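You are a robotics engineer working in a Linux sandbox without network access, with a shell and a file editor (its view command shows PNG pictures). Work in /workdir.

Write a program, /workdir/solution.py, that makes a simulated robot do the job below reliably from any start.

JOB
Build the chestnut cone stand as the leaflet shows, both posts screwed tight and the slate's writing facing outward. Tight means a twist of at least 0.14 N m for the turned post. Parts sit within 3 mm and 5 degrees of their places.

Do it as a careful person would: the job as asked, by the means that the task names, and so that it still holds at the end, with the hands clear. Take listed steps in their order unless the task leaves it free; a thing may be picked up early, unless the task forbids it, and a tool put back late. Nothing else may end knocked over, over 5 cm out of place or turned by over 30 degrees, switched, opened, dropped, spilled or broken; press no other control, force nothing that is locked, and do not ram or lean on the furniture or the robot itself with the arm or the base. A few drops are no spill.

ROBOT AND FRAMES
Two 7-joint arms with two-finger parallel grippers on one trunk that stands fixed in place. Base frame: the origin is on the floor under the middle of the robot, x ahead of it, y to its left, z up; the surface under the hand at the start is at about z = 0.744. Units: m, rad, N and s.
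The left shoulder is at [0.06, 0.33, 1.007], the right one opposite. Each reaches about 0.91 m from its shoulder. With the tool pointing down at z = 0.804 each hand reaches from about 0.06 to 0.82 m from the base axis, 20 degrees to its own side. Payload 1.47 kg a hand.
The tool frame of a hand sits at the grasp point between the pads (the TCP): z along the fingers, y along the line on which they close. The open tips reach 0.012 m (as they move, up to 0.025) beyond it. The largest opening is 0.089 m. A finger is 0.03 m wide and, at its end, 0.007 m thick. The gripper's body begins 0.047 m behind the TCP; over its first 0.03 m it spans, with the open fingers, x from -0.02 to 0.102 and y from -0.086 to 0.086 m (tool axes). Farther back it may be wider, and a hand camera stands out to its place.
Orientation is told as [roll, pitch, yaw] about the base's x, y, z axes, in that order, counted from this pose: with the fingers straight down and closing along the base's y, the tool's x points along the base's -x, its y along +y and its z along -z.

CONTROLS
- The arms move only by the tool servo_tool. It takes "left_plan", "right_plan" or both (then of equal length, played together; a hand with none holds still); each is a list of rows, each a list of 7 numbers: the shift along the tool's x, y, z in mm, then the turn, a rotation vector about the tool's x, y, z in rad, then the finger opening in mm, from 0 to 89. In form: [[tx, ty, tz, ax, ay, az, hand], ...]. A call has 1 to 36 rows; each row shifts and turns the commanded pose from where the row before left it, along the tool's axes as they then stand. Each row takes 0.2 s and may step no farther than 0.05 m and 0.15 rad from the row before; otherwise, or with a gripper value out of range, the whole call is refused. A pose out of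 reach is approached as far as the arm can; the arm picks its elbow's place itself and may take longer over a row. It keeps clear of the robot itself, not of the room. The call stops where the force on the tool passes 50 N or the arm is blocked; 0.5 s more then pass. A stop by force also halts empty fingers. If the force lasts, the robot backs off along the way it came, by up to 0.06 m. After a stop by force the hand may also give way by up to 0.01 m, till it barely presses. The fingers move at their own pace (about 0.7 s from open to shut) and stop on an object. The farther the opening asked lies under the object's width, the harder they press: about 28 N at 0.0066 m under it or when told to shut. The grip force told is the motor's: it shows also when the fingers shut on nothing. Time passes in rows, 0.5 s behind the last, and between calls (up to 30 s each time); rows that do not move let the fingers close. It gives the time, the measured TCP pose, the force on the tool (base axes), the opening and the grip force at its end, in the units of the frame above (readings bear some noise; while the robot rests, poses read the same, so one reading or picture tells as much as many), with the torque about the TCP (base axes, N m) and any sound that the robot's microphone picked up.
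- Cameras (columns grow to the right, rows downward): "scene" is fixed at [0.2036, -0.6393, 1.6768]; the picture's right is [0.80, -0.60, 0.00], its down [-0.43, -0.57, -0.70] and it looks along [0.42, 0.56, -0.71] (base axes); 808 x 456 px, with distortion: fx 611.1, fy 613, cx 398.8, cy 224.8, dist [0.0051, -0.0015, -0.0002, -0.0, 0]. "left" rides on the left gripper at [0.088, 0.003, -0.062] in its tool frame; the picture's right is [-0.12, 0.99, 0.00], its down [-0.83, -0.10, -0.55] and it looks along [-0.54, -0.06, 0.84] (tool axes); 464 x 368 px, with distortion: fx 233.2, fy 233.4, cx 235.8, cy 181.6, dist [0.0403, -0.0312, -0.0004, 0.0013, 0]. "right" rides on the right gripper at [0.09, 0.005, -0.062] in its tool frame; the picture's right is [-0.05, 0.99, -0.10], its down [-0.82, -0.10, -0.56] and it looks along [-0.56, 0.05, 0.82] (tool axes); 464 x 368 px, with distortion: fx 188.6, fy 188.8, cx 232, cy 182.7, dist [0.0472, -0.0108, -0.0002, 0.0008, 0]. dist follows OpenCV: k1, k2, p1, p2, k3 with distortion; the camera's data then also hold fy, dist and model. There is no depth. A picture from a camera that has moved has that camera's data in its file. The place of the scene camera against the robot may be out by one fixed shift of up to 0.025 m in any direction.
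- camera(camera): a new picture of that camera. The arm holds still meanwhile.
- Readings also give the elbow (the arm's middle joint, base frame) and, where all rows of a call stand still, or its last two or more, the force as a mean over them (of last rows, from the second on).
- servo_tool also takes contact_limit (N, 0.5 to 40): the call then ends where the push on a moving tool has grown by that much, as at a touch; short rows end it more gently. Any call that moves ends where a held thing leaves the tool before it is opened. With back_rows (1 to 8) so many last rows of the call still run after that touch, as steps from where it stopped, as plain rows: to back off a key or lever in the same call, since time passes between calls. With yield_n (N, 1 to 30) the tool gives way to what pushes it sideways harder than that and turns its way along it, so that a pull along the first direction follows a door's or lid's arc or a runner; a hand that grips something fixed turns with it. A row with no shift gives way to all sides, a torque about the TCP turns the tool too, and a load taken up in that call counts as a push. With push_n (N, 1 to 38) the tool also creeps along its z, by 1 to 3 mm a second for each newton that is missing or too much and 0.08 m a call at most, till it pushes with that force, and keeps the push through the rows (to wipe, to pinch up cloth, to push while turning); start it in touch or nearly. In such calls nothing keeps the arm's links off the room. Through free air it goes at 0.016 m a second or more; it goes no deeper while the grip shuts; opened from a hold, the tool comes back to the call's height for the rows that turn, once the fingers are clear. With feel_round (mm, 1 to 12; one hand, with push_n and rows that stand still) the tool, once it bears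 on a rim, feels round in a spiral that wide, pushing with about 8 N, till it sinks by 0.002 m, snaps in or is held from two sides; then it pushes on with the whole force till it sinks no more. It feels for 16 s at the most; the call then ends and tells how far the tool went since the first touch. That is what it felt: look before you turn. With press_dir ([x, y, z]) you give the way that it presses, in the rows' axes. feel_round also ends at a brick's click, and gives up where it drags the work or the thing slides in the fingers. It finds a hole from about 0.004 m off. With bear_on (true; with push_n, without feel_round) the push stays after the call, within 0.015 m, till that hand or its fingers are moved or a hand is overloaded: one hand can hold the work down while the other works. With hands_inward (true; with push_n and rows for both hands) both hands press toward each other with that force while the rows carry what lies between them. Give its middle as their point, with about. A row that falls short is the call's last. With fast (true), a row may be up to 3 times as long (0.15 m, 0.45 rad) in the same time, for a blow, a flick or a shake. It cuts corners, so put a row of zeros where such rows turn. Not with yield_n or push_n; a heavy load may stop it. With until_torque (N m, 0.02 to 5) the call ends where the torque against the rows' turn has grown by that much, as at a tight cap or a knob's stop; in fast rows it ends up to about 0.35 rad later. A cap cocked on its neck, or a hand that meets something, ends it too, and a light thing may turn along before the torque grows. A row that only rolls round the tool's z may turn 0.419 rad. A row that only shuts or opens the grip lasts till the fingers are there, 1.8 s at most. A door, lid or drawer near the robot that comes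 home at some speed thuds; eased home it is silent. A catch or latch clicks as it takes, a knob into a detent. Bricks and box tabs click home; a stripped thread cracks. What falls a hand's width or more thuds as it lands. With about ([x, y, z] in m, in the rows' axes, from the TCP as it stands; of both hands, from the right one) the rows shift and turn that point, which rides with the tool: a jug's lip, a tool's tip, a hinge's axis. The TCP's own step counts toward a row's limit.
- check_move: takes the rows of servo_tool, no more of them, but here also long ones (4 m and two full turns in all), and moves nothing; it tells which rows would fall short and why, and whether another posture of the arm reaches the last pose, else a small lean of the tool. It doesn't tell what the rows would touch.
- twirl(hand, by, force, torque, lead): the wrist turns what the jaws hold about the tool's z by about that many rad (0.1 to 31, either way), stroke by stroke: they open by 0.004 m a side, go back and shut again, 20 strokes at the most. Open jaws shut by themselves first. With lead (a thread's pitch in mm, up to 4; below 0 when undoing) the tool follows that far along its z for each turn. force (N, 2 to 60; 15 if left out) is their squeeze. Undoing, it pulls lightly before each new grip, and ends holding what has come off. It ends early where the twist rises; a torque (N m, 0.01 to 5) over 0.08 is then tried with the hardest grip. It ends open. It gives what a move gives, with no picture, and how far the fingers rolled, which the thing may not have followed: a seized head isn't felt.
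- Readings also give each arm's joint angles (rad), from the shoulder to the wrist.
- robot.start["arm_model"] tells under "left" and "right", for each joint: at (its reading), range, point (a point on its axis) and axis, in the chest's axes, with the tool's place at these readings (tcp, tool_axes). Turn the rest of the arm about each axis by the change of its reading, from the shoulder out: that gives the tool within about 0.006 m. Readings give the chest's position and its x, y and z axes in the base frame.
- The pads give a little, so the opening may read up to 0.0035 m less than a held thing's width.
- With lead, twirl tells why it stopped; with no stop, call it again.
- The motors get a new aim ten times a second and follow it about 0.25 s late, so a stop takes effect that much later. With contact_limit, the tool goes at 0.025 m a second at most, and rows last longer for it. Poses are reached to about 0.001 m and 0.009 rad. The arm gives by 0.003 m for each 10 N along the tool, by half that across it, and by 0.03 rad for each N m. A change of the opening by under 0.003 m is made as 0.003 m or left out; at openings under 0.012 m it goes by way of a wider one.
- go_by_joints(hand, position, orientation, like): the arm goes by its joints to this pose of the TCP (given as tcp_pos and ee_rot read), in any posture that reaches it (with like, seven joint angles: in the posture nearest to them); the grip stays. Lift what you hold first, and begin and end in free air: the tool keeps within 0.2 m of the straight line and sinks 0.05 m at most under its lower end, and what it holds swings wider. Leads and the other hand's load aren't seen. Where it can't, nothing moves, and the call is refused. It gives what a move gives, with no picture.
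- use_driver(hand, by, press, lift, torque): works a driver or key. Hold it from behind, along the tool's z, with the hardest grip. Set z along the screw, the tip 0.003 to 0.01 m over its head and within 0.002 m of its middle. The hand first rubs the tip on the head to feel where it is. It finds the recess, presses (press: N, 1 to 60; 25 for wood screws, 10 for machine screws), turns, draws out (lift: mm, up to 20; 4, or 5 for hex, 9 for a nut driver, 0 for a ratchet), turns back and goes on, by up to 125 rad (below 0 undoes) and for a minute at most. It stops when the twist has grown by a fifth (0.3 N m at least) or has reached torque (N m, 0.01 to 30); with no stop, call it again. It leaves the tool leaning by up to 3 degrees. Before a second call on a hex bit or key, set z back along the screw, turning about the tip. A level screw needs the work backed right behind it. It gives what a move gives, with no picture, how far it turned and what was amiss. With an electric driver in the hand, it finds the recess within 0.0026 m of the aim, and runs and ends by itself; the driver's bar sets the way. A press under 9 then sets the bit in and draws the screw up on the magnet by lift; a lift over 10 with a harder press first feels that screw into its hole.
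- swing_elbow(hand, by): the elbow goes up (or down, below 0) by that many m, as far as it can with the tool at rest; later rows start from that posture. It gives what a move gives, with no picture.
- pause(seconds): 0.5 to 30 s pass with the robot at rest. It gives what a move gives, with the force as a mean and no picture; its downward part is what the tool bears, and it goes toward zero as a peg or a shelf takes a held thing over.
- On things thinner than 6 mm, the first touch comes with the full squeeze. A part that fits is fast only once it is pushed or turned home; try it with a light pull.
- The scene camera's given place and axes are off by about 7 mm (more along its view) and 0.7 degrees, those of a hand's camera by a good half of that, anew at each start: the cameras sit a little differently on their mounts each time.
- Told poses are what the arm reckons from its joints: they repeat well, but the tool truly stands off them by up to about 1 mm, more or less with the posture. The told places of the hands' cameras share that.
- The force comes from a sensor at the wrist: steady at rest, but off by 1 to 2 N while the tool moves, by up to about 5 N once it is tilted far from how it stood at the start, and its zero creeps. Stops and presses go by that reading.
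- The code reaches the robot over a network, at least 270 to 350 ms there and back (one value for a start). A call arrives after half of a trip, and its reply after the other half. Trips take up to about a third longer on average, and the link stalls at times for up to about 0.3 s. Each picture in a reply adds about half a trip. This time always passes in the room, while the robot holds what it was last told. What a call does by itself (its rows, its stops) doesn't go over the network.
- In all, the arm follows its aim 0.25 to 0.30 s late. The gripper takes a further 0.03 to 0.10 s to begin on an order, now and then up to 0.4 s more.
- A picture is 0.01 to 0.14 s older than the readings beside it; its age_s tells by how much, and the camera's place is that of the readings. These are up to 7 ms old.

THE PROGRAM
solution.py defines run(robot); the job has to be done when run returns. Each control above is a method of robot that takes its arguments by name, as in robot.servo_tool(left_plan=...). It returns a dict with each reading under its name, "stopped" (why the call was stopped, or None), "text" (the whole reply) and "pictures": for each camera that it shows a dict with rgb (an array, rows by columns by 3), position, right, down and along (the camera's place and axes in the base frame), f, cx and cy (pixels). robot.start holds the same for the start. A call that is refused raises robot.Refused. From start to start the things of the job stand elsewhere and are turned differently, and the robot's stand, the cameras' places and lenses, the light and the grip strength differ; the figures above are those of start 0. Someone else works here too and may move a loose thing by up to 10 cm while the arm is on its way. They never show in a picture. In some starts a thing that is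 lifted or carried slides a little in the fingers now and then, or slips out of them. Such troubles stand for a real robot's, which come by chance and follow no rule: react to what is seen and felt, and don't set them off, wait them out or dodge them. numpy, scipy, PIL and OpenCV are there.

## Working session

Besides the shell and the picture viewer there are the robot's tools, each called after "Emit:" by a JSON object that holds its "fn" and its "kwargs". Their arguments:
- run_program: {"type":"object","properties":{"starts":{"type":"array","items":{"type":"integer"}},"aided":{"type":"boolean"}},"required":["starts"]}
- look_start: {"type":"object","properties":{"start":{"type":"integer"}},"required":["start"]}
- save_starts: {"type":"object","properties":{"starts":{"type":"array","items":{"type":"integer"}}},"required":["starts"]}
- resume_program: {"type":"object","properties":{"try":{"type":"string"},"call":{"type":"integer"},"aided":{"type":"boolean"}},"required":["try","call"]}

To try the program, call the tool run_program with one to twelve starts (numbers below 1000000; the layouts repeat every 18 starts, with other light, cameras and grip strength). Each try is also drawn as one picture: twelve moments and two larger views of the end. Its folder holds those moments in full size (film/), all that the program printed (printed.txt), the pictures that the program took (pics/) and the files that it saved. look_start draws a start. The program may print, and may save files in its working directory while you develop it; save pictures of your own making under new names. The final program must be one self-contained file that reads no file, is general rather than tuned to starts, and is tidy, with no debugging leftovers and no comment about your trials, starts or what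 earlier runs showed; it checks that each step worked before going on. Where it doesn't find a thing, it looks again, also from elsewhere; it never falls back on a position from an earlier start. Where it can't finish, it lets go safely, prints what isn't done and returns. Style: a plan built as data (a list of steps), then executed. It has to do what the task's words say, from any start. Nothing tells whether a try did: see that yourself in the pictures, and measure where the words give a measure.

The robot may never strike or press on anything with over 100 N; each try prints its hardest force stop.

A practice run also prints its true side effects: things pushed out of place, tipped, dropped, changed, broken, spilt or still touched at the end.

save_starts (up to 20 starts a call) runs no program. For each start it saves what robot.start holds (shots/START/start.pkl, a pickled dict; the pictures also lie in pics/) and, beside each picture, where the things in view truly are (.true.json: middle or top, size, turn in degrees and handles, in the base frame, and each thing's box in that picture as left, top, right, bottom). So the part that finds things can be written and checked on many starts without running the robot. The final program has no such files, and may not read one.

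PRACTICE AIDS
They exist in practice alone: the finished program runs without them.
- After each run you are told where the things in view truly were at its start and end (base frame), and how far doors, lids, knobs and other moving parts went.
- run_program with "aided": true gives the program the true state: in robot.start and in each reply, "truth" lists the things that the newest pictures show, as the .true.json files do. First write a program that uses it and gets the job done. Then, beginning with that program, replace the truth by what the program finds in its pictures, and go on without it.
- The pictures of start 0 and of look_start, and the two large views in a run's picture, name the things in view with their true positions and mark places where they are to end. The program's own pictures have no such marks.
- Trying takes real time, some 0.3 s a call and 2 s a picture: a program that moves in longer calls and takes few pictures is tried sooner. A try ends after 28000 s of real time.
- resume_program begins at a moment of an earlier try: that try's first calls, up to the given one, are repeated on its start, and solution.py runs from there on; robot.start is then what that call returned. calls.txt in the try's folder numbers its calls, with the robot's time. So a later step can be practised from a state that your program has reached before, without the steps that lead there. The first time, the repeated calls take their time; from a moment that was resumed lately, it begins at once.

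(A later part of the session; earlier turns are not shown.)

```bash
cd /workdir; cat src/a_geometry.py src/c_vision.py
```

```text
"""Builds the chestnut cone stand: two posts screwed onto the foot, the rail, three cones, the slate.

The hand cameras find the parts by fitting their outlines, a planner chooses grasps and ways that keep
clear of everything else, and each step of the plan is checked before the next one begins.
Lengths are in mm, angles in rad, and a pose is a 4 x 4 matrix in the base frame.
"""
from collections import Counter, namedtuple
from contextlib import suppress
from itertools import islice, product

import cv2
import numpy as np
from numpy import pi, radians
from numpy.linalg import inv, norm
from scipy import ndimage
from scipy.spatial.distance import cdist
from scipy.spatial.transform import Rotation

X, Y, Z = 0, 1, 2
UP = np.array([0.0, 0.0, 1.0])
DOWN = np.diag([-1.0, 1.0, -1.0, 1.0])  # the tool with its fingers down, closing along y


class Setback(Exception):
    """An action did not work; the step may be tried again."""


# ---------------------------------------------------------------- poses

def unit(v):
    return v / np.maximum(norm(v, axis=-1, keepdims=True), 1e-12)


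def wrap(angle):
    return (angle + pi) % (2 * pi) - pi


def circle(count):
    """So many angles, spread evenly round a full turn."""
    return np.arange(count) * 2 * pi / count


def shift(x=0.0, y=0.0, z=0.0):
    pose = np.eye(4)
    pose[:3, 3] = x, y, z
    return pose


def spin(axis, angle, size=3):
    """Rotation matrices about a coordinate axis, one for each angle."""
    i, j = (axis + 1) % 3, (axis + 2) % 3
    out = np.zeros(np.shape(angle) + (size, size)) + np.eye(size)
    out[..., i, i] = out[..., j, j] = np.cos(angle)
    out[..., j, i] = np.sin(angle)
    out[..., i, j] = -out[..., j, i]
    return out


def turn(axis, angle):
    return spin(axis, angle, 4)


def frame(axes, origin):
    pose = np.zeros(np.shape(axes)[:-2] + (4, 4))
    pose[..., :3, :3], pose[..., :3, 3], pose[..., 3, 3] = axes, origin, 1
    return pose


def nudge(twist):
    """The pose for a shift and a rotation vector, given as six numbers."""
    return frame(Rotation.from_rotvec(twist[..., 3:]).as_matrix(), twist[..., :3])


def twist_of(pose):
    return np.concatenate([pose[..., :3, 3], Rotation.from_matrix(pose[..., :3, :3]).as_rotvec()], -1)


def apart(a, b):
    """The distance and the angle between two poses."""
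    twist = twist_of(inv(a) @ b)
    return norm(twist[..., :3], axis=-1), norm(twist[..., 3:], axis=-1)


def place(pose, points):
    """Points of a pose's own frame in its parent frame; the pose may be a stack of poses."""
    return np.asarray(points, float) @ np.swapaxes(pose[..., :3, :3], -1, -2) + pose[..., None, :3, 3]


def line(a, b, step, swing=0.12):
    """Evenly spaced poses that lead straight from a (left out) to b."""
    distance, angle = apart(a, b)
    count = int(max(distance / step, angle / swing)) + 1
    return a @ nudge(np.outer(np.arange(1, count + 1) / count, twist_of(inv(a) @ b)))


def grid(*axes):
    return np.array(list(product(*axes)), float)


# ---------------------------------------------------------------- the arm's shape

UPPER_ARM = np.array([52.5, 0.0, 293.0])
FOREARM = np.array([-77.5, 0.0, 342.5])
WRIST_TO_TOOL = np.array([-76.0, 0.0, 246.8])
JOINT_LOW = np.array([-2.0, -1.6, -2.2, 0.5, -2.95, 0.12, -2.98])  # elbow up, wrist never flipped
JOINT_HIGH = np.array([2.0, 1.95, 2.2, 2.9, 2.95, 2.7, 2.98])
OPEN = 89.0
FINGER_HALF_WIDTH = 15.0


def tip_length(width):
    """How far the fingertips reach beyond the grasp point at this opening."""
    return np.sqrt(55.0 ** 2 - (width / 2 - 9) ** 2) - 29.7


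def hand_balls(width):
    """The gripper with its camera as balls (x, y, z, radius) in the tool frame."""
    y, z = width / 2, tip_length(width)
    knuckle = np.array([[y - 9, z + 29.7], [z + 29.7, 9 - y]]) / 55  # along and across the bent outer link
    finger = np.vstack([
        grid([-11.5, -4, 4, 11.5], [y + 3.5], z - np.array([3.5, 11, 19, 27, 35]), [3.5]),
        grid([-4, 4], [y + 9], z - np.array([11, 19, 27, 35]), [4]),
        grid([-8, 8], [y + 9], [z - 45], [8]),
        grid([-7, 7], [y + 18], [z - 54], [8]),
        grid([-6, 6], [y + 26], [z - 62], [9]),
        grid([-7, 7], [y / 2 + 15], [z / 2 - 61], [10]),
        np.c_[[0, 0, 0], [[47, 16], [31, 9], [15, 4]] @ knuckle + [35, -92], [10, 11, 12]],
        [[2, 30, -66, 21], [2, 21, -90, 29], [0, 14, -115, 34]]])
    body = [[2, 0, -68, 22], [0, 0, -145, 41], [0, 0, -180, 45], [0, 0, -215, 45], [0, 0, -247, 50],
            [-38, 0, -98, 27], [-42, 0, -140, 27], [97, 0, -76, 27], [68, 0, -105, 14], [50, 0, -125, 14]]
    return np.vstack([finger, finger * [1, -1, 1, 1], body])


class Kinematics:
    """Forward and inverse kinematics of one seven-joint arm."""

    def __init__(self, side):
        self.shoulder = np.array([60.0, 330.0 * side, 1007.0])
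        self.signs = np.array([-side, 1, -side, 1, -side, 1, -side], float)

    def links(self, joints):
        """The frames of elbow, wrist and tool."""
        q = np.moveaxis(joints * self.signs, -1, 0)
        upper = spin(Z, q[0]) @ spin(Y, q[1]) @ spin(Z, q[2])
        fore = upper @ spin(Y, q[3])
        hand = fore @ spin(Z, q[4]) @ spin(Y, q[5])
        elbow = self.shoulder + upper @ UPPER_ARM
        wrist = elbow + fore @ FOREARM
        return frame(fore, elbow), frame(hand, wrist), frame(hand @ spin(Z, q[6] + pi), wrist + hand @ WRIST_TO_TOOL)

    def tool(self, joints):
        return self.links(joints)[2]

    def link_balls(self, joints):
        """Centres and radii of balls that cover forearm and wrist."""
        elbow, wrist, _ = self.links(joints)
        fore = place(elbow, [[0, 0, 0], [-60, 0, 50], [-77, 0, 120], [-77, 0, 190], [-77, 0, 265]])
        hand = place(wrist, [[0, -32, 0], [0, 32, 0], [-45, -32, 0], [-45, 32, 0]])
        return np.concatenate([fore, hand], -2), np.array([85, 70, 52, 55, 65, 52, 52, 52, 52.0])

    def postures(self, pose):
        """Joint angles that reach a pose, sampled over the last joint."""
        q7 = np.linspace(-2.85, 2.85, 96)
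        hand = pose[:3, :3] @ spin(Z, -pi - q7)
        wrist = pose[:3, 3] - hand @ WRIST_TO_TOOL - self.shoulder
        a, b = norm(UPPER_ARM), norm(FOREARM)
        cos4 = ((wrist ** 2).sum(1) - a * a - b * b) / (2 * a * b)
        if cos4.min() >= 1:
            return np.empty((0, 7))
        q4 = np.arccos(np.clip(cos4, -1, 1)) + np.arcsin(UPPER_ARM[X] / a) - np.arcsin(FOREARM[X] / b)
        in_fore, in_hand = spin(Y, -q4) @ UPPER_ARM + FOREARM, np.einsum('nji,nj->ni', hand, wrist)
        sin5 = -in_hand[:, Y] / in_fore[:, X]
        keep = np.flatnonzero((abs(cos4) < 1) & (abs(sin5) < 1))
        q5 = wrap(np.r_[np.arcsin(sin5[keep]), pi - np.arcsin(sin5[keep])])
        q7, hand, q4, in_fore, in_hand = (v[np.r_[keep, keep]] for v in (q7, hand, q4, in_fore, in_hand))
        q6 = wrap(np.arctan2(in_fore[:, X] * np.cos(q5), in_fore[:, Z]) - np.arctan2(in_hand[:, X], in_hand[:, Z]))
        upper = hand @ (spin(Y, q4) @ spin(Z, q5) @ spin(Y, q6)).swapaxes(1, 2)
        q1, q3 = np.arctan2(upper[:, 1, 2], upper[:, 0, 2]), np.arctan2(upper[:, 2, 1], -upper[:, 2, 0])
        q2 = np.arccos(np.clip(upper[:, 2, 2], -1, 1))
        joints = np.r_[np.c_[q1, q2, q3, q4, q5, q6, q7],
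                       np.c_[wrap(q1 + pi), -q2, wrap(q3 + pi), q4, q5, q6, q7]] * self.signs
        return joints[((joints > JOINT_LOW + 0.1) & (joints < JOINT_HIGH - 0.1)).all(1)]

    def track(self, joints, poses):
        """The postures that the servo takes along these poses, or None where it would not get through."""
        scale, path = np.array([1e-3] * 3 + [1] * 3), []
        for pose in poses:
            for _ in range(8):
                tools = self.tool(joints + np.vstack([np.zeros(7), 1e-5 * np.eye(7)]))
                twists = twist_of(inv(tools[0]) @ np.concatenate([tools[1:], pose[None]])) * scale
                if norm(twists[7]) < 3e-4:
                    break
                step = np.linalg.pinv(twists[:7].T * 1e5) @ twists[7]
                joints = joints + step * min(1, 0.15 / abs(step).max())
            else:
                return None
            path.append(joints)


def awkwardness(joints):
    """How far postures are from easy ones: elbow up and on its own side, no joint near its limit."""
    room = np.minimum(joints - JOINT_LOW, JOINT_HIGH - joints)
    across = np.maximum(joints[..., 0] - 0.8, 0)
    return (joints ** 2) @ [0.1, 0, 0.5, 0, 0.03, 0, 0.01] + 5 * (np.maximum(0.45 - room, 0) ** 2).sum(-1) + 2 * across


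# ---------------------------------------------------------------- seeing

def camera_pose(picture):
    axes = Rotation.from_matrix(np.c_[picture['right'], picture['down'], picture['along']]).as_matrix()
    return frame(axes, 1000 * np.array(picture['position']))


def sample(image, pixels):
    """Reads an image at an array of (column, row) places."""
    spots = np.float32(pixels).reshape(len(pixels), -1, 2)
    return cv2.remap(image, spots, None, cv2.INTER_LINEAR).reshape(pixels.shape[:-1] + image.shape[2:])


class Camera:
    """A hand camera: how it sits on the tool, how that is to be corrected, and the table's colour in it."""

    def __init__(self, picture, tool):
        self.gaze = inv(tool) @ camera_pose(picture) @ turn(X, radians(13))  # the middle of the part without fingers
        self.correction = np.eye(4)
        self.tint = None


class View:
    """One picture as maps of the tones, with the arms' balls as a screen in front of it."""

    def __init__(self, picture, camera, centres, radii):
        self.camera, self.told = camera, camera_pose(picture)
        self.focal, self.axis = np.array([picture['f'], picture['fy']]), np.array([picture['cx'], picture['cy']])
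        self.distortion = picture['dist']
        rgb = cv2.GaussianBlur(np.float32(picture['rgb']), (0, 0), 0.6) + 0.1
        if camera.tint is None:
            camera.tint = np.median((rgb / rgb.mean(2, keepdims=True))[40:230, 80:-80], (0, 1))
        self.rgb = rgb / camera.tint
        red, green, blue = cv2.split(self.rgb)
        self.warmth = (red - blue) / (red + blue + 15)
        self.light = self.rgb.max(2) / np.percentile(self.rgb, 60).astype(np.float32)
        warm = np.clip((self.warmth - 0.09) / 0.12, 0, 1)
        self.tones = np.dstack([warm, np.clip((0.8 - self.light) / 0.2, 0, 1) * (1 - warm),
                                np.clip((self.warmth - 0.015) / 0.03, 0, 1) * (1 - warm),
                                np.clip((green - blue) / np.maximum(red - blue, 1) - 0.3, 0, 1) * warm])
        self.screen = np.zeros(warm.shape, np.float32)
        self.screen[4:-4, 4:-4] = 1e4
        pixels, depth = self.project(centres)
        stretch = norm(centres - self.eye, axis=1) / np.maximum(depth, 1)
        for i in np.argsort(-depth):
            if depth[i] > radii[i] + 10 and stretch[i] < 2:
                size, (u, v) = 2 * self.focal[0] * (radii[i] + 2) / depth[i] + 5, pixels[i] - self.axis
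                shape = (pixels[i].tolist(), (size * stretch[i], size), np.degrees(np.arctan2(v, u)))
                cv2.ellipse(self.screen, shape, float(depth[i] - radii[i]), -1)

    @property
    def eye(self):
        return (self.told @ self.camera.correction)[:3, 3]

    def project(self, points):
        """Pixels and depths of points."""
        pose = self.told @ self.camera.correction
        local = (points - pose[:3, 3]) @ pose[:3, :3]
        flat = local[..., :2] / np.maximum(local[..., 2:], 1)
        k1, k2, p1, p2, _ = self.distortion
        square = np.minimum((flat ** 2).sum(-1, keepdims=True), 2.5)
        gain = 1 + k1 * square + k2 * square ** 2 + 2 * np.clip(flat, -2, 2) @ [[p2], [p1]]
        return (flat * gain + square * [p2, p1]) * self.focal + self.axis, local[..., Z]

    def shows(self, points):
        """Which points lie in the picture and are not behind an arm."""
        pixels, depth = self.project(points)
        return (depth > 30) & (depth < sample(self.screen, np.round(pixels)))

    def zoom(self, thing):
        """Pixels to the mm at a thing's distance."""
        return self.focal[0] / max(norm(thing.centre - self.eye), 100)

    def outline(self, thing):
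        rows = thing.outline(place(inv(thing.pose), [self.eye])[0] / thing.scale)
        return rows[rows[:, 10] > 0]

    def pixels(self, thing, points):
        return self.project(place(thing.pose, np.asarray(points) * thing.scale))[0]

    def crossings(self, thing, rows):
        """The pixels of outline rows, and the directions in the picture that lead out of the thing there."""
        pixels = self.pixels(thing, rows[:, :3])
        along, out = (self.pixels(thing, rows[:, :3] + 0.1 * way) - pixels for way in (rows[:, 3:6], rows[:, 6:9]))
        across = unit(along) @ [[0, 1], [-1, 0]]
        return pixels, across * np.sign((across * out).sum(1, keepdims=True))

    def match(self, thing, others, reach):
        """Looks across the thing's outline, so many pixels each way, for the edges that belong to it."""
        rows = self.outline(thing)
        points = place(thing.pose, rows[:, :3] * thing.scale)
        keep = self.shows(points) if len(rows) else np.zeros(0, bool)
        if keep.any():
            others = [other for other in others if other is not thing and other.distance(thing.centre) < 260]
            sight = unit(self.eye - points)
            keep &= ~meets(others, points, sight)
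            keep &= ~meets([other for other in others if other.tone == thing.tone], points, -sight)
        if not keep.any():
            return None
        rows, tone = rows[keep], rows[keep, 9].astype(int)
        pixels, across = self.crossings(thing, rows)
        steps = np.arange(-reach - 2, reach + 2.1, 0.5)
        strength = self.edge_strength(pixels[:, None] + across[:, None] * steps[:, None], tone)
        offset, peak = nearest_peak(strength, steps[2:-2], reach)
        return Match(rows[:, :3], tone, pixels + across * offset[:, None], across, offset, peak > 0.3)

    def edge_strength(self, lines, tone):
        """Along lines that lead out of a thing: how much each place looks like the end of its tone."""
        def fall(values):
            return cv2.GaussianBlur(values[:, :-4] - values[:, 4:], (5, 1), 0.8)
        tones, light = sample(self.tones, lines), sample(self.light, lines)
        stone = np.hypot(4 * fall(np.log(light + 0.05)), 20 * fall(np.minimum(sample(self.warmth, lines), 0.08)))
        dark = -3 * fall(light) * (tones[:, :-4, DARK] > 0.2)
        return np.choose(tone[:, None], [fall(tones[..., WARM]), dark, stone])


Match = namedtuple('Match', 'points tone pixels across offset found')


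def nearest_peak(strength, steps, reach):
    """For each row, the place and height of a strong peak near the middle."""
    rows = np.arange(len(strength))
    at = (strength * np.exp(-0.5 * (steps / reach) ** 2)).argmax(1)
    for _ in range(3):
        at = np.clip(at, 1, len(steps) - 2)
        before, peak, after = around = strength[rows, at + np.array([[-1], [0], [1]])]
        fine = steps[at] + 0.25 * np.clip((after - before) / np.maximum(2 * peak - before - after, 1e-6), -1, 1)
        at += around.argmax(0) - 1
    return fine, peak


def meets(things, points, directions):
    """Which rays run into one of the things within a hand's length."""
    length, hit = np.full(len(points), 1.0), np.zeros(len(points), bool)
    for _ in range(12 if things else 0):
        free = np.min([thing.distance(points + length[:, None] * directions) for thing in things], 0)
        hit |= free < 0.5 + 0.01 * length
        length = np.minimum(length + np.maximum(free, 4), 170)
    return hit


def adjust(update, spread, things, views, others, reaches, slack=1.0):
    """Finds the numbers with which update() lays the things' outlines on the edges in the views.

    More numbers take up how far blur lets each tone swell and, as slack allows, how far each view is off.
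    """
    def misfit(trial):
        update(trial[:count] * spread)
        swell, errors = 0.2 * trial[count:count + 3], dict(zip(views, trial[count + 3:].reshape(-1, 3)))
        misses = [np.zeros(0)]
        for view, thing, m in matches:
            error = slack * errors[view] * np.hypot([0.3, 0.3, 0.2], view.zoom(thing) * np.array([0.6, 0.6, 0.3]))
            miss = ((view.pixels(thing, m.points) + error[:2] - m.pixels) * m.across).sum(1) + swell[m.tone] + error[2]
            misses.append(miss[m.found] / max(slack * view.zoom(thing), 1))
        return np.concatenate(misses)
    count = len(spread)
    numbers = np.zeros(count + 3 + 3 * len(views))
    identity = np.eye(len(numbers))
    for reach in reaches:
        matches = [(view, thing, m) for view, thing in product(views, things) if (m := view.match(thing, others, reach))]
        miss, step = misfit(numbers), 0 * numbers
        slopes = np.array([misfit(numbers + 1e-3 * row) - miss for row in identity]) * 1e3
        for _ in range(5):
            weighted = slopes / (0.25 + ((miss + step @ slopes) / reach) ** 2) / (1 + slack)
            step = -np.linalg.solve(weighted @ slopes.T + identity, weighted @ miss + numbers)
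        numbers = numbers + step
        update(numbers[:count] * spread)


def fit(thing, views, others, spread=(8, 8, 0, 0, 0, 0.1), pivot=None, reaches=(9, 6, 3, 2, 1.5)):
    """Moves a thing onto its outline; spread tells how free it is to shift along and turn about the pivot's axes."""
    pivot, free = shift(*thing.centre) if pivot is None else pivot, np.flatnonzero(spread)
    start = inv(pivot) @ thing.pose

    def update(numbers):
        thing.pose = pivot @ nudge(numbers @ np.eye(6)[free]) @ start
    riders = [other for other in others if other.base is thing and isinstance(thing, Holder)]
    adjust(update, np.array(spread)[free], [thing] + riders, views, others, reaches)
    return agreement(thing, views, others)


def agreement(thing, views, others, within=1.6):
    """The share of the thing's outline that is found where it should be, and how many points were looked at."""
    hits = count = 0
    for view in views:
        limit = within * max(0.7 * view.zoom(thing), 1)
        if match := view.match(thing, others, limit + 1):
            hits, count = hits + (match.found & (abs(match.offset) < limit)).sum(), count + len(match.found)
    return hits / (count + 2), count


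def support(thing, poses, views):
    """For each of many poses near the thing's own, how many points of its outline would lie on edges."""
    total = 0
    for view in views:
        rows = view.outline(thing)
        across = view.crossings(thing, rows)[1] * max(1.5 * view.zoom(thing), 2)
        points = place(poses, rows[:, :3] * thing.scale)
        pixels = view.project(points)[0]
        inside, outside = (sample(view.tones, pixels + side * across)[..., thing.tone] for side in (-1, 1))
        total = total + np.where(view.shows(points), inside - 0.7 * outside, 0.5).sum(1)
    return total


def from_above(views, layers, height, masks=None):
    """Lays pictures on the level plane at this height; steep, near views count most. Gives sums and weights."""
    points = np.stack(np.meshgrid(TABLE_X, TABLE_Y, height, indexing='ij'), -1)[:, :, 0]
    total = weights = 0
    for i, (view, layer) in enumerate(zip(views, layers)):
        pixels, length = view.project(points)[0], norm(view.eye - points, axis=-1)
        weight = view.shows(points) * ((view.eye[Z] - height) / length) ** 6 * (400 / length) ** 2
        weight = np.float32(weight * (sample(masks[i], pixels) if masks else 1))[..., None]
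        total, weights = total + weight * np.atleast_3d(sample(layer, pixels)), weights + weight
    return total, weights


def table_extent(views, level):
    """For each y, the least and the greatest x at which the bare table top shows."""
    layers = [np.float32((view.warmth < 0.025) & (view.light > 0.3)) for view in views]
    total, weights = from_above(views, layers, level)
    labels = ndimage.label(ndimage.binary_opening((total > 0.5 * weights + 1e-4)[..., 0], np.ones((4, 4))))[0]
    bare = labels == 1 + np.bincount(labels.ravel(), minlength=2)[1:].argmax()
    limits = [np.where(bare, sign * TABLE_X[:, None], sign * 600).max(0) for sign in (-1, 1)]
    front, back = [ndimage.minimum_filter1d(ndimage.maximum_filter1d(limit, 41), 51) for limit in limits]
    return -front, back


def unexplained(view, known):
    """A mask of the picture without the known things."""
    mask = np.ones(view.light.shape, np.float32)
    for thing in known:
        pixels, depth = view.project(place(thing.pose, view.outline(thing)[:, :3] * thing.scale))
        if len(depth) and depth.min() > 30 and thing.tone != STONE:
            cv2.fillConvexPoly(mask, cv2.convexHull(np.int32(pixels)), 0)
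    return cv2.erode(mask, np.ones((5, 5)))


def guesses(thing, rest, level, views, known, back, count=3):
    """The likeliest poses of a thing that rests on a level, as pairs of score and pose."""
    probes, pad = thing.probes(rest), 60
    masks, maps = [unexplained(view, known) for view in views], {}
    for height in set(probes[:, Z]):
        total, weights = from_above(views, [view.tones for view in views], level + height * thing.scale, masks)
        tones = (total + 0.3 * 0.002) / (weights + 0.002)
        maps[height] = [np.pad(tones[..., tone], pad) for tone in (WARM, DARK, STONE, YELLOW)]
    found, rows, columns = [], len(TABLE_X), len(TABLE_Y)
    for yaw in circle(90):
        score = np.float32(TABLE_X[:, None] > back) * -1
        cells = np.round(place(turn(Z, yaw), probes[:, :3] * thing.scale) / CELL).astype(int) + pad
        for (i, j, _), (_, _, height, tone, weight) in zip(cells, probes.tolist()):
            score += weight * maps[height][int(tone)][i:i + rows, j:j + columns]
        i, j = np.unravel_index(score.argmax(), score.shape)
        found.append((score[i, j], shift(TABLE_X[i], TABLE_Y[j], level) @ turn(Z, yaw) @ thing.sized(rest)))
    best = []
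    for score, pose in sorted(found, key=lambda guess: -guess[0]):
        if len(best) < count and all(np.hypot(*apart(pose, other) / np.array([80, 0.8])) > 1 for _, other in best):
            best.append((score, pose))
    return best


def calibrate(foot, views, others):
    """Fits the foot's pose and scale together with the cameras' seats on their hands."""
    cameras = list({view.camera: None for view in views})
    pose, scale, seats = foot.pose, foot.scale, [camera.correction for camera in cameras]

    def update(numbers):
        foot.pose, foot.scale = shift(*numbers[:3]) @ pose @ turn(Z, numbers[3]), scale + numbers[4]
        for camera, seat, twist in zip(cameras, seats, numbers[5:].reshape(-1, 6)):
            camera.correction = seat @ nudge(twist)
    spread = np.array([20, 20, 20, 0.1, 0.1] + [6, 6, 6, 0.012, 0.012, 0.012] * len(cameras))
    adjust(update, spread, [foot], views, others, (12, 9, 6, 4, 2, 1.5, 1.5), slack=0)
```

```bash
cd /workdir; cat dev/last.py; cat dev/x3.py; cat dev/lg.sh; cat dev/lib.py; cat dev/build.py; cat dev/tracing.py
```

```text
"""last.py kind run... : the view that shows the thing best among the last 8, cropped"""
from lib import *
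ims=[]
for run in sys.argv[2:]:
    ns=sorted(int(f[-7:-4]) for f in glob.glob(f'/workdir/runs/{run}/s[0-9]*.pkz')); sc,v=snap(run,ns[-1]); views=[view_in(sc,run,n) for n in ns[-6:]]
    t=sc.loose(globals()[sys.argv[1]])[0]; tr=[x for v in views for x in v.truth or []]
    v=max(views,key=lambda v:agreement(t,[v],sc.things)[1]*v.zoom(t)); l=inv(sc.foot.pose)@t.pose
    print(run,t.centre,'in foot',place(inv(sc.foot.pose),[t.centre])[0]/t.scale,'up',t.pose[2,:3],truth_err(t,tr))
    im=draw(v,sc.things,3); c=np.int32(v.project(t.centre[None])[0][0]*3); im=np.pad(im,((300,300),(300,300),(0,0)))[c[1]+100:c[1]+500,c[0]+70:c[0]+530]; ims.append(im[::-1,::-1])
while len(ims)%3: ims.append(0*ims[0])
cv2.imwrite('/tmp/m.jpg',np.vstack([np.hstack(ims[i:i+3]) for i in range(0,len(ims),3)]))

# practice only: open the fingers once during a carry, to exercise the recovery
_DROP = {'slate': [0.0, 0.35, 0.65, 1.0]}
_lowroad = Arm.low_road
def _tlow(self, poses, onward):
    poses, onward = _lowroad(self, poses, onward)
    if self.held.name in _DROP:
        fs = _DROP.pop(self.held.name); f = fs[int(self.scene.foot.scale * 1e6) % len(fs)]
        print('INJECT', self.held.name, f); L('INJECT', self.held.name, f)
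        self.sweep(poses[:max(1, int(f * len(poses)))])
        o = self.opening; self.opening = min(89, self.width + 12); self.link.call('servo_tool', **self.rows(np.zeros((3, 6)))); self.opening = o
        self.follow(self.aim[None])
        return poses[max(1, int(f * len(poses))) - 1:], onward
    return poses, onward
Arm.low_road = _tlow
#!/bin/bash
# lg.sh run from to [all]: compact log between call numbers
awk -v a=$2 -v b=$3 -v all=$4 '/^ *[0-9]+ +[0-9.]+ /{n=$1} n>=a && n<=b && (all!="" || !($3=="fit" && /\[[0-9]+, [0-9]+, [0-9]+, /))' /workdir/runs/$1/log.txt | grep -v "go_by.*\] *$\|  < \(take\|bring\|let_go\|put_down\|free_hands\|screw_down\|check_seated\|lower\)\| camera \|> check_hold\|> put_down\|> lower\|> bring\|> take" | sed -e 's/ \+/ /g' -e "s/{'contact_limit': \([0-9.]*\)}/c\1/" -e 's/\[ /[/g' -e 's/stopped in row \([0-9]*\) ([a-z]* hand): /@\1 /' -e 's/the force on the tool changed by as much as was asked.*/TOUCH/' -e 's/; the commanded pose.*//' -e 's/ T\[[^]]*\]//' -e 's/servo //' -e 's/^ \([0-9]*\) [0-9]*\.[0-9] / \1 /' -e 's/cpu [0-9.]* //' | grep -v "fit foot.*moved \[-\?0\.[0-9]* -\?0\." | cut -c1-170
import glob,sys,pickle,time,re
sys.path.insert(0,'/workdir/dev')
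exec(compile(''.join(open(f).read() for f in sorted(glob.glob('/workdir/src/*.py'))),'/workdir/all.py','exec'))
open('/workdir/all.py','w').write(''.join(open(f).read() for f in sorted(glob.glob('/workdir/src/*.py'))))
np.set_printoptions(precision=2,suppress=True,linewidth=200)
KIND={'marble foot':(Foot,16),'holed rail':(Rail,6),'paper cone':(Cone,80),'turned post':(Post,51.5),'price slate':(Slate,30),'slate holder':(Holder,8)}
def truth_err(thing,truth):
    c=[(t,KIND[t['name']][1]) for t in truth if t['name'] in KIND and KIND[t['name']][0] is type(thing)]
    if not c: return None
    t,h=min(c,key=lambda c:norm(thing.point(0,0,c[1])-1000*np.array(c[0]['centre'])))
    e=thing.point(0,0,h)-1000*np.array(t['centre'])
    ax=thing.pose[:3,2] if type(thing) in (Cone,Post) else thing.pose[:3,0]
    a=np.degrees(np.arctan2(ax[1],ax[0]))-t['yaw']+(90 if type(thing) is Cone else 0)
    per=180 if type(thing) in (Rail,Holder,Slate) else 360
    return np.r_[e,(a+per/2)%per-per/2]
def draw(view,things,k=3):
    im=cv2.resize(view.rgb[...,::-1].clip(0,255).astype(np.uint8),None,fx=k,fy=k,interpolation=cv2.INTER_CUBIC)
    m=cv2.resize((view.screen<5e3).astype(np.uint8),None,fx=k,fy=k,interpolation=cv2.INTER_NEAREST)
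    cv2.drawContours(im,cv2.findContours(m,cv2.RETR_LIST,cv2.CHAIN_APPROX_NONE)[0],-1,(255,0,255),1)
    for t in things:
        m=view.match(t,things,3)
        if not m: continue
        for p,f,o in zip(view.pixels(t,m.points),m.found,m.offset):
            cv2.circle(im,np.round((p+.5)*k-.5).astype(int).tolist(),1+(k>2),(0,255,0) if f and abs(o)<1.6 else (0,0,255),-1)
    return im
def load_views(s):
    log=pickle.load(open(f'/workdir/runs/013_start{s}/log.pkl','rb')); cams={}; out=[]; truth={}
    for e in log:
        h=e['hand']; r=e['reading']
        for t in r['truth']: truth[(t['name'],tuple(t['centre']))]=t
        T=frame(Rotation.from_euler('xyz',r[h+'_ee_rot']).as_matrix(),1000*np.array(r[h+'_tcp_pos']))@DOWN
        if e['tag']=='start': cams[h]=Camera(e['pic'],T); continue
        b=hand_balls(89); v=View(e['pic'],cams[h],place(T,b[:,:3]),b[:,3]); v.tag=e['tag']; v.hand=h; out.append(v)
    return out,list(truth.values()),cams
import zlib
class _R:
    class Refused(Exception): pass
def snap(run,n):
    """the scene and the view as they were at camera call n"""
    st=pickle.loads(zlib.decompress(open(f'/workdir/runs/{run}/s{n:03d}.pkz','rb').read()))
    r=_R(); pic=dict(right=[1,0,0],down=[0,1,0],along=[0,0,1],position=[0,0,0]); r.start=dict(st['reading'],pictures=dict(left=pic,right=pic))
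    sc=Scene(r); restore(sc,st); sc.truth=st['truth']; return sc,view_in(sc,run,n)
def restore(sc,st):
    sc.things=[globals()[k](1) for k,_ in st['things']]
    for t,(_,d) in zip(sc.things,st['things']):
        t.__dict__.update(d); t.base=None if d['base'] is None else sc.things[d['base']]
        if t.base: t.seat=next((s for s in t.seats if np.allclose(s,t.seat,atol=6)),t.seat)
    if sc.things: sc.foot=sc.things[0]
    sc.room.__dict__.update(st['room'])
    for a,d in zip(sc.arms,st['arms']):
        a.camera.__dict__.update(d['camera']); a.opening,a.aim,a.hold=d['opening'],d['aim'],d['hold']; a.held=None if d['held'] is None else sc.things[d['held']]
def view_in(sc,run,n):
    st=pickle.loads(zlib.decompress(open(f'/workdir/runs/{run}/s{n:03d}.pkz','rb').read()))
    link=sc.arms[0].link; keep=link.reading; link.reading=st['reading']; a=[a for a in sc.arms if a.name==st['hand']][0]
    link.robot.camera=lambda camera:dict(pictures={camera:st['pic']}); v=a.look(); link.reading=keep; v.n=n; v.truth=st['truth']; v.arm=a; return v
def show(views,things,out='/tmp/m.jpg',cols=3,k=2,sc=0.62):
    ims=[cv2.resize(draw(v,t,k)[::-1,::-1],None,fx=sc,fy=sc,interpolation=cv2.INTER_AREA) for v,t in zip(views,things if isinstance(things[0],list) else [things]*len(views))]
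    while len(ims)%cols: ims.append(0*ims[0])
    cv2.imwrite(out,np.vstack([np.hstack(ims[i:i+cols]) for i in range(0,len(ims),cols)]))
"""build.py [final | dev [stop=K] [resume=runs/X/stateK.pkl] [extra=file]]"""
import sys,glob,pickle,base64,zlib
src=''.join(open(f).read() for f in sorted(glob.glob('/workdir/src/*.py')))
if sys.argv[1]!='final':
    src+=open('/workdir/dev/tracing.py').read()
    o=dict(a.split('=') for a in sys.argv[2:])
    if 'stop' in o: src+='_STOP = %s\n'%o['stop']
    if 'resume' in o:
        b=open(o['resume'],'rb').read(); print('resume at call',pickle.loads(b)['n'])
        src+='_RESUME = pickle.loads(zlib.decompress(base64.b64decode(%r)))\n'%base64.b64encode(zlib.compress(b))
    if 'extra' in o: src+=open(o['extra']).read()
compile(src,'solution.py','exec'); open('/workdir/solution.py','w').write(src); print(src.count('\n'),'lines')


# ======================= development tracing =======================
import pickle, time, base64, zlib, traceback
np.set_printoptions(precision=2, suppress=True, linewidth=200)
_log = open('log.txt', 'w')
_S = dict(n=0, truth=[], views=[], scene=None, k=0, clock=0, raw=[])
def L(*a):
    print('%4d %6.1f' % (_S['n'], _S['clock']), *a, file=_log, flush=True)
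_KIND = {'marble foot': (Foot, 16), 'holed rail': (Rail, 6), 'paper cone': (Cone, 80), 'turned post': (Post, 51.5), 'price slate': (Slate, 30), 'slate holder': (Holder, 8)}
def _err(thing):
    c = [(t, _KIND[t['name']][1]) for t in _S['truth'] if t['name'] in _KIND and _KIND[t['name']][0] is type(thing)]
    if not c: return ''
    t, h = min(c, key=lambda c: norm(thing.point(0, 0, c[1]) - 1000 * np.array(c[0]['centre'])))
    return 'err %s' % (thing.point(0, 0, h) - 1000 * np.array(t['centre']))
def _desc(t):
    return '%s@%s rpy%s%s' % (t.name, t.centre.round(1), Rotation.from_matrix(t.pose[:3, :3]).as_euler('ZYX', degrees=True)[::-1].round(1), '*' if t.base else '')
def _draw(view, things, k=2):
    im = cv2.resize(view.rgb[..., ::-1].clip(0, 255).astype(np.uint8), None, fx=k, fy=k, interpolation=cv2.INTER_CUBIC)
    m = cv2.resize((view.screen < 5e3).astype(np.uint8), None, fx=k, fy=k, interpolation=cv2.INTER_NEAREST)
    cv2.drawContours(im, cv2.findContours(m, cv2.RETR_LIST, cv2.CHAIN_APPROX_NONE)[0], -1, (160, 0, 160), 1)
    for t in things:
        m = view.match(t, things, 3)
        if not m: continue
        for p, f, o in zip(view.pixels(t, m.points), m.found, m.offset):
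            cv2.circle(im, np.round((p + .5) * k - .5).astype(int).tolist(), 1, (0, 255, 0) if f and abs(o) < 1.6 else (0, 0, 255), -1)
    return im[::-1, ::-1]
def _flush():
    for n, v in _S['views']:
        try: cv2.imwrite('v%03d.jpg' % n, _draw(v, _S['scene'].things), [1, 88])
        except Exception as e: L('draw failed', e)
    _S['views'] = []
_call = Link.call
def _tcall(self, control, **a):
    if control != 'camera': _flush()
    _S['n'] += 1
    try: r = _call(self, control, **a)
    except Setback as e:
        L('   REFUSED', control, str(e)[:200]); raise
    _S['clock'] = r.get('clock', _S['clock'])
    if r.get('truth') and control == 'camera': _S['truth'] = r['truth']
    h = a.get('hand') or a.get('camera') or ('left' if 'left_plan' in a else 'right')
    if control == 'camera':
        L('   camera', h); _S['raw'] = dict(pic=r['pictures'][h], truth=r.get('truth'), hand=h)
    elif control != 'check_move':
        o = {k: v for k, v in a.items() if k not in ('left_plan', 'right_plan', 'hand', 'position', 'orientation', 'like')}
        L('   %s %s %s%s -> %s w%.1f g%.1f F%s T%s %s' % (control[:5], h[0], len(a.get(h + '_plan', [])) or '', o or '', (1000 * np.array(r[h + '_tcp_pos'])).round(1), 1000 * r[h + '_gripper_width'], r[h + '_finger_force'], np.round(r[h + '_wrist_force'], 1), np.round(r[h + '_torque'], 2), r['stopped'] or ''),
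          *[l for l in r['text'].split('\n') if 'sound' in l.lower() or 'heard' in l or 'rolled' in l or 'felt' in l])
    return r
Link.call = _tcall
_look = Arm.look
def _tlook(self):
    v = _look(self); _S['views'].append((_S['n'], v)); v.n = _S['n']
    with open('s%03d.pkz' % v.n, 'wb') as f: f.write(zlib.compress(pickle.dumps(dict(_state(), **_S['raw'])), 1))
    return v
Arm.look = _tlook
_fit = fit
def fit(thing, views, others, *a, **k):
    before = thing.pose; c = thing.centre
    r = _fit(thing, views, others, *a, **k)
    L('  fit', _desc(thing), [v.n for v in views], 'share %.2f/%d' % r, 'moved', (thing.centre - c).round(1), '%.1f°' % np.degrees(apart(before, thing.pose)[1]), _err(thing))
    return r
def _wrap(name, after=None):
    owner, f = (Scene, getattr(Scene, name[6:], None)) if name.startswith('Scene.') else (None, globals().get(name))
    if f is None: return
    def g(*a, **k):
        L(' >', name); t = time.process_time()
        try: r = f(*a, **k)
        except Setback as e:
            L(' ! SETBACK in', name, e); raise
        L(' <', name, 'cpu %.1f' % (time.process_time() - t), after(r, *a) if after else '')
        return r
    if owner: setattr(owner, name[6:], g)
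    else: globals()[name] = g
def _all(r, sc, *a):
    return 'scale %.3f table %.1f\n' % (sc.foot.scale, sc.room.table) + '\n'.join('          ' + _desc(t) + ' ' + _err(t) for t in sc.things)
for _n in ('Scene.relearn',): _wrap(_n, _all)
_wrap('check_hold', lambda r, sc, arm, *a: 'hold %s %s' % (twist_of(arm.hold).round(2), _err(arm.held)) if arm.held else '')
_wrap('writing_on', lambda r, *a: r)
for _n in ('take', 'bring', 'put_down', 'let_go', 'screw_down', 'check_seated', 'fetch_nearer', 'slide_rail', 'free_hands', 'hand_over', 'right_slate', 'hold_slate_up', 'put_back'): _wrap(_n)
_touch = Arm.touch
def _ttouch(self, pose, *a, **k):
    r = _touch(self, pose, *a, **k); L('  short of', (self.pose - pose)[:3, 3].round(1)); return r
Arm.touch = _ttouch
_seated = is_seated
def is_seated(scene, thing, *a):
    r = _seated(scene, thing, *a); L(' SEATED', thing.name, r, _err(thing)); return r
def _state():
    sc = _S['scene']; idx = lambda t: None if t is None or t not in sc.things else sc.things.index(t)
    things = [(type(t).__name__, {**t.__dict__, 'base': idx(t.base)}) for t in sc.things]
    arms = [dict(camera=a.camera.__dict__, opening=a.opening, aim=a.aim, held=idx(a.held), hold=a.hold) for a in sc.arms]
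    return dict(things=things, arms=arms, room=sc.room.__dict__, n=_S['n'], step=_S['k'], reading={k: v for k, v in sc.arms[0].link.reading.items() if k not in ('pictures', 'arm_model', 'text', 'truth')})
def _restore(sc, st):
    sc.things = [globals()[k](1) for k, _ in st['things']]
    for t, (_, d) in zip(sc.things, st['things']):
        t.__dict__.update(d); t.base = None if d['base'] is None else sc.things[d['base']]
        if t.base: t.seat = next((s for s in t.seats if np.allclose(s, t.seat, atol=6)), t.seat)
    sc.foot = sc.things[0]; sc.room.__dict__.update(st['room'])
    for a, d in zip(sc.arms, st['arms']):
        a.camera.__dict__.update(d['camera']); a.opening, a.aim, a.hold = d['opening'], d['aim'], d['hold']; a.held = None if d['held'] is None else sc.things[d['held']]
_RESUME = None
_init = Scene.__init__
def _tinit(self, robot):
    _S['scene'] = self
    if _RESUME:
        pic = dict(right=[1, 0, 0], down=[0, 1, 0], along=[0, 0, 1], position=[0, 0, 0]); robot.start['pictures'] = dict(left=pic, right=pic)
        for k, v in _RESUME['reading'].items(): robot.start.setdefault(k, v)
    _init(self, robot)
    if _RESUME: _restore(self, _RESUME); _S['n'] = _RESUME['n']
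Scene.__init__ = _tinit
_carry = carry_out
_STOP = 99
def carry_out(scene, step, look_first):
    k = _S['k'] = next(i for i, s in enumerate(PLAN) if s is step)
    if _STOP < k < len(PLAN) - 1: raise RuntimeError('stop')
    pickle.dump(_state(), open('state%03d.pkl' % _S['n'], 'wb'))
    L('STEP', k, step.name)
    r = _carry(scene, step, look_first or bool(_RESUME and _RESUME.pop('look', 0)))
    if k == 0: L(_all(0, scene))
    return r
_run = run
def run(robot):
    try: _run(robot)
    except Exception: L(traceback.format_exc()); print(traceback.format_exc()[-600:])
    _flush(); L('END cpu %.0f' % time.process_time())
```

```bash
cd /workdir; for s in 4 11 14 15 16 17; do echo "== $s"; grep -n "STEP 8\|SETBACK\|Setback" runs/022_start$s/log.txt | head -20 | cut -c1-150; done
```

```text
== 4
576: 307  873.1 STEP 8 stand the slate in the slot, its writing outward
610: 331  923.3  ! SETBACK in bring the slate slipped out of the fingers
611: 331  923.3 STEP 8 stand the slate in the slot, its writing outward
702: 350  959.6  ! SETBACK in fetch_nearer no slate can be gripped
703: 350  959.6 STEP 8 stand the slate in the slot, its writing outward
737: 362  986.3  ! SETBACK in fetch_nearer no slate can be gripped
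738: 362  986.3 STEP 8 stand the slate in the slot, its writing outward
773: 375 1009.0  ! SETBACK in fetch_nearer no slate can be gripped
774: 375 1009.0 STEP 8 stand the slate in the slot, its writing outward
809: 388 1032.4  ! SETBACK in fetch_nearer no slate can be gripped
810: 388 1032.4 STEP 8 stand the slate in the slot, its writing outward
845: 401 1054.6  ! SETBACK in fetch_nearer no slate can be gripped
== 11
614: 357  981.2 STEP 8 stand the slate in the slot, its writing outward
644: 377 1033.9  ! SETBACK in bring the slate slipped out of the fingers
645: 377 1033.9 STEP 8 stand the slate in the slot, its writing outward
719: 399 1070.2  ! SETBACK in fetch_nearer no slate can be gripped
720: 399 1070.2 STEP 8 stand the slate in the slot, its writing outward
757: 412 1094.0  ! SETBACK in fetch_nearer no slate can be gripped
758: 412 1094.0 STEP 8 stand the slate in the slot, its writing outward
794: 424 1114.5  ! SETBACK in fetch_nearer no slate can be gripped
795: 424 1114.5 STEP 8 stand the slate in the slot, its writing outward
831: 436 1134.3  ! SETBACK in fetch_nearer no slate can be gripped
832: 436 1134.3 STEP 8 stand the slate in the slot, its writing outward
868: 448 1155.1  ! SETBACK in fetch_nearer no slate can be gripped
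== 14
477: 269  823.5 STEP 8 stand the slate in the slot, its writing outward
508: 290  870.7  ! SETBACK in bring the slate slipped out of the fingers
509: 290  870.7 STEP 8 stand the slate in the slot, its writing outward
573: 305  894.0  ! SETBACK in fetch_nearer no slate can be gripped
574: 305  894.0 STEP 8 stand the slate in the slot, its writing outward
611: 318  922.8  ! SETBACK in fetch_nearer no slate can be gripped
612: 318  922.8 STEP 8 stand the slate in the slot, its writing outward
648: 330  941.7  ! SETBACK in fetch_nearer no slate can be gripped
649: 330  941.7 STEP 8 stand the slate in the slot, its writing outward
685: 342  963.5  ! SETBACK in fetch_nearer no slate can be gripped
686: 342  963.5 STEP 8 stand the slate in the slot, its writing outward
722: 354  985.4  ! SETBACK in fetch_nearer no slate can be gripped
== 15
470: 262  768.0 STEP 8 stand the slate in the slot, its writing outward
498: 280  823.6  ! SETBACK in bring the slate slipped out of the fingers
499: 280  823.6 STEP 8 stand the slate in the slot, its writing outward
572: 301  865.2  ! SETBACK in fetch_nearer no slate can be gripped
573: 301  865.2 STEP 8 stand the slate in the slot, its writing outward
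610: 314  885.5  ! SETBACK in fetch_nearer no slate can be gripped
611: 314  885.5 STEP 8 stand the slate in the slot, its writing outward
647: 326  904.9  ! SETBACK in fetch_nearer no slate can be gripped
648: 326  904.9 STEP 8 stand the slate in the slot, its writing outward
687: 338  924.5  ! SETBACK in fetch_nearer no slate can be gripped
688: 338  924.5 STEP 8 stand the slate in the slot, its writing outward
724: 350  946.5  ! SETBACK in fetch_nearer no slate can be gripped
== 16
232: 111  362.2  ! SETBACK in take the post slipped out of the fingers
281: 135  411.4  ! SETBACK in bring the post slipped out of the fingers
282: 135  411.4  ! SETBACK in put_down the post slipped out of the fingers
429: 220  719.6  ! SETBACK in take the rail slipped out of the fingers
524: 273  826.3  ! SETBACK in bring the cone slipped out of the fingers
710: 384 1075.7 STEP 8 stand the slate in the slot, its writing outward
741: 405 1133.1  ! SETBACK in bring the slate slipped out of the fingers
742: 405 1133.1 STEP 8 stand the slate in the slot, its writing outward
814: 427 1174.8  ! SETBACK in fetch_nearer no slate can be gripped
815: 427 1174.8 STEP 8 stand the slate in the slot, its writing outward
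850: 440 1199.0  ! SETBACK in fetch_nearer no slate can be gripped
851: 440 1199.0 STEP 8 stand the slate in the slot, its writing outward
886: 453 1221.5  ! SETBACK in fetch_nearer no slate can be gripped
887: 453 1221.5 STEP 8 stand the slate in the slot, its writing outward
922: 466 1243.3  ! SETBACK in fetch_nearer no slate can be gripped
923: 466 1243.3 STEP 8 stand the slate in the slot, its writing outward
958: 479 1266.6  ! SETBACK in fetch_nearer no slate can be gripped
== 17
222:  79  174.5  ! SETBACK in bring the post slipped out of the fingers
223:  79  174.5  ! SETBACK in put_down the post slipped out of the fingers
346: 147  395.9  ! SETBACK in take the fingers did not close on the post
559: 269  732.5  ! SETBACK in take the cone slipped out of the fingers
707: 355  933.2  ! SETBACK in bring the cone slipped out of the fingers
785: 396 1021.8 STEP 8 stand the slate in the slot, its writing outward
816: 417 1091.7  ! SETBACK in bring the slate slipped out of the fingers
817: 417 1091.7 STEP 8 stand the slate in the slot, its writing outward
938: 485 1259.1  ! SETBACK in check_seated the slate does not sit in its place
939: 485 1259.1 STEP 8 stand the slate in the slot, its writing outward
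1017: 531 1347.0  ! SETBACK in check_seated the slate does not sit in its place
1204: 611 1515.7 STEP 8 stand the slate in the slot, its writing outward
1214: 611 1515.7  ! SETBACK in fetch_nearer no slate can be gripped
1215: 611 1515.7 STEP 8 stand the slate in the slot, its writing outward
1252: 624 1538.1  ! SETBACK in fetch_nearer no slate can be gripped
1253: 624 1538.1 STEP 8 stand the slate in the slot, its writing outward
1290: 637 1561.2  ! SETBACK in fetch_nearer no slate can be gripped
```

```bash
cd /workdir/dev; export OMP_NUM_THREADS=1; python3 last.py Slate 022_start4 022_start11 022_start14 022_start15 022_start16 022_start17; cp -r /workdir/src /workdir/bak/v5 2>/dev/null; ls /workdir/bak
```

```text
022_start4 [603.05 135.93 742.56] in foot [ -38.82 -107.1    11.55] up [0.   0.93 0.36] [ 1.05 -0.07 -1.44  0.04]
022_start11 [600.19  -5.65 737.74] in foot [ -4.14 -94.59   3.5 ] up [0. 1. 0.] [ 0.19  0.35  0.74 -0.68]
022_start14 [ 707.   -227.76  752.39] in foot [ 229.36 -143.87    9.98] up [0.01 0.96 0.28] [ 0.   -0.76 -0.61  0.21]
022_start15 [ 544.4  -111.03  743.16] in foot [  1.13 -89.76   3.5 ] up [0. 1. 0.] [0.4  0.97 0.16 0.05]
022_start16 [593.87  82.61 752.21] in foot [ 11.27 -89.99   3.5 ] up [0. 1. 0.] [-0.13 -0.39  0.21 -0.47]
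022_start17 [516.94 -45.28 772.93] in foot [ -3.3  -44.45  27.5 ] up [0. 1. 0.] [-0.06 -0.28 -0.07  0.02]
v2
v3
v4
v5
```

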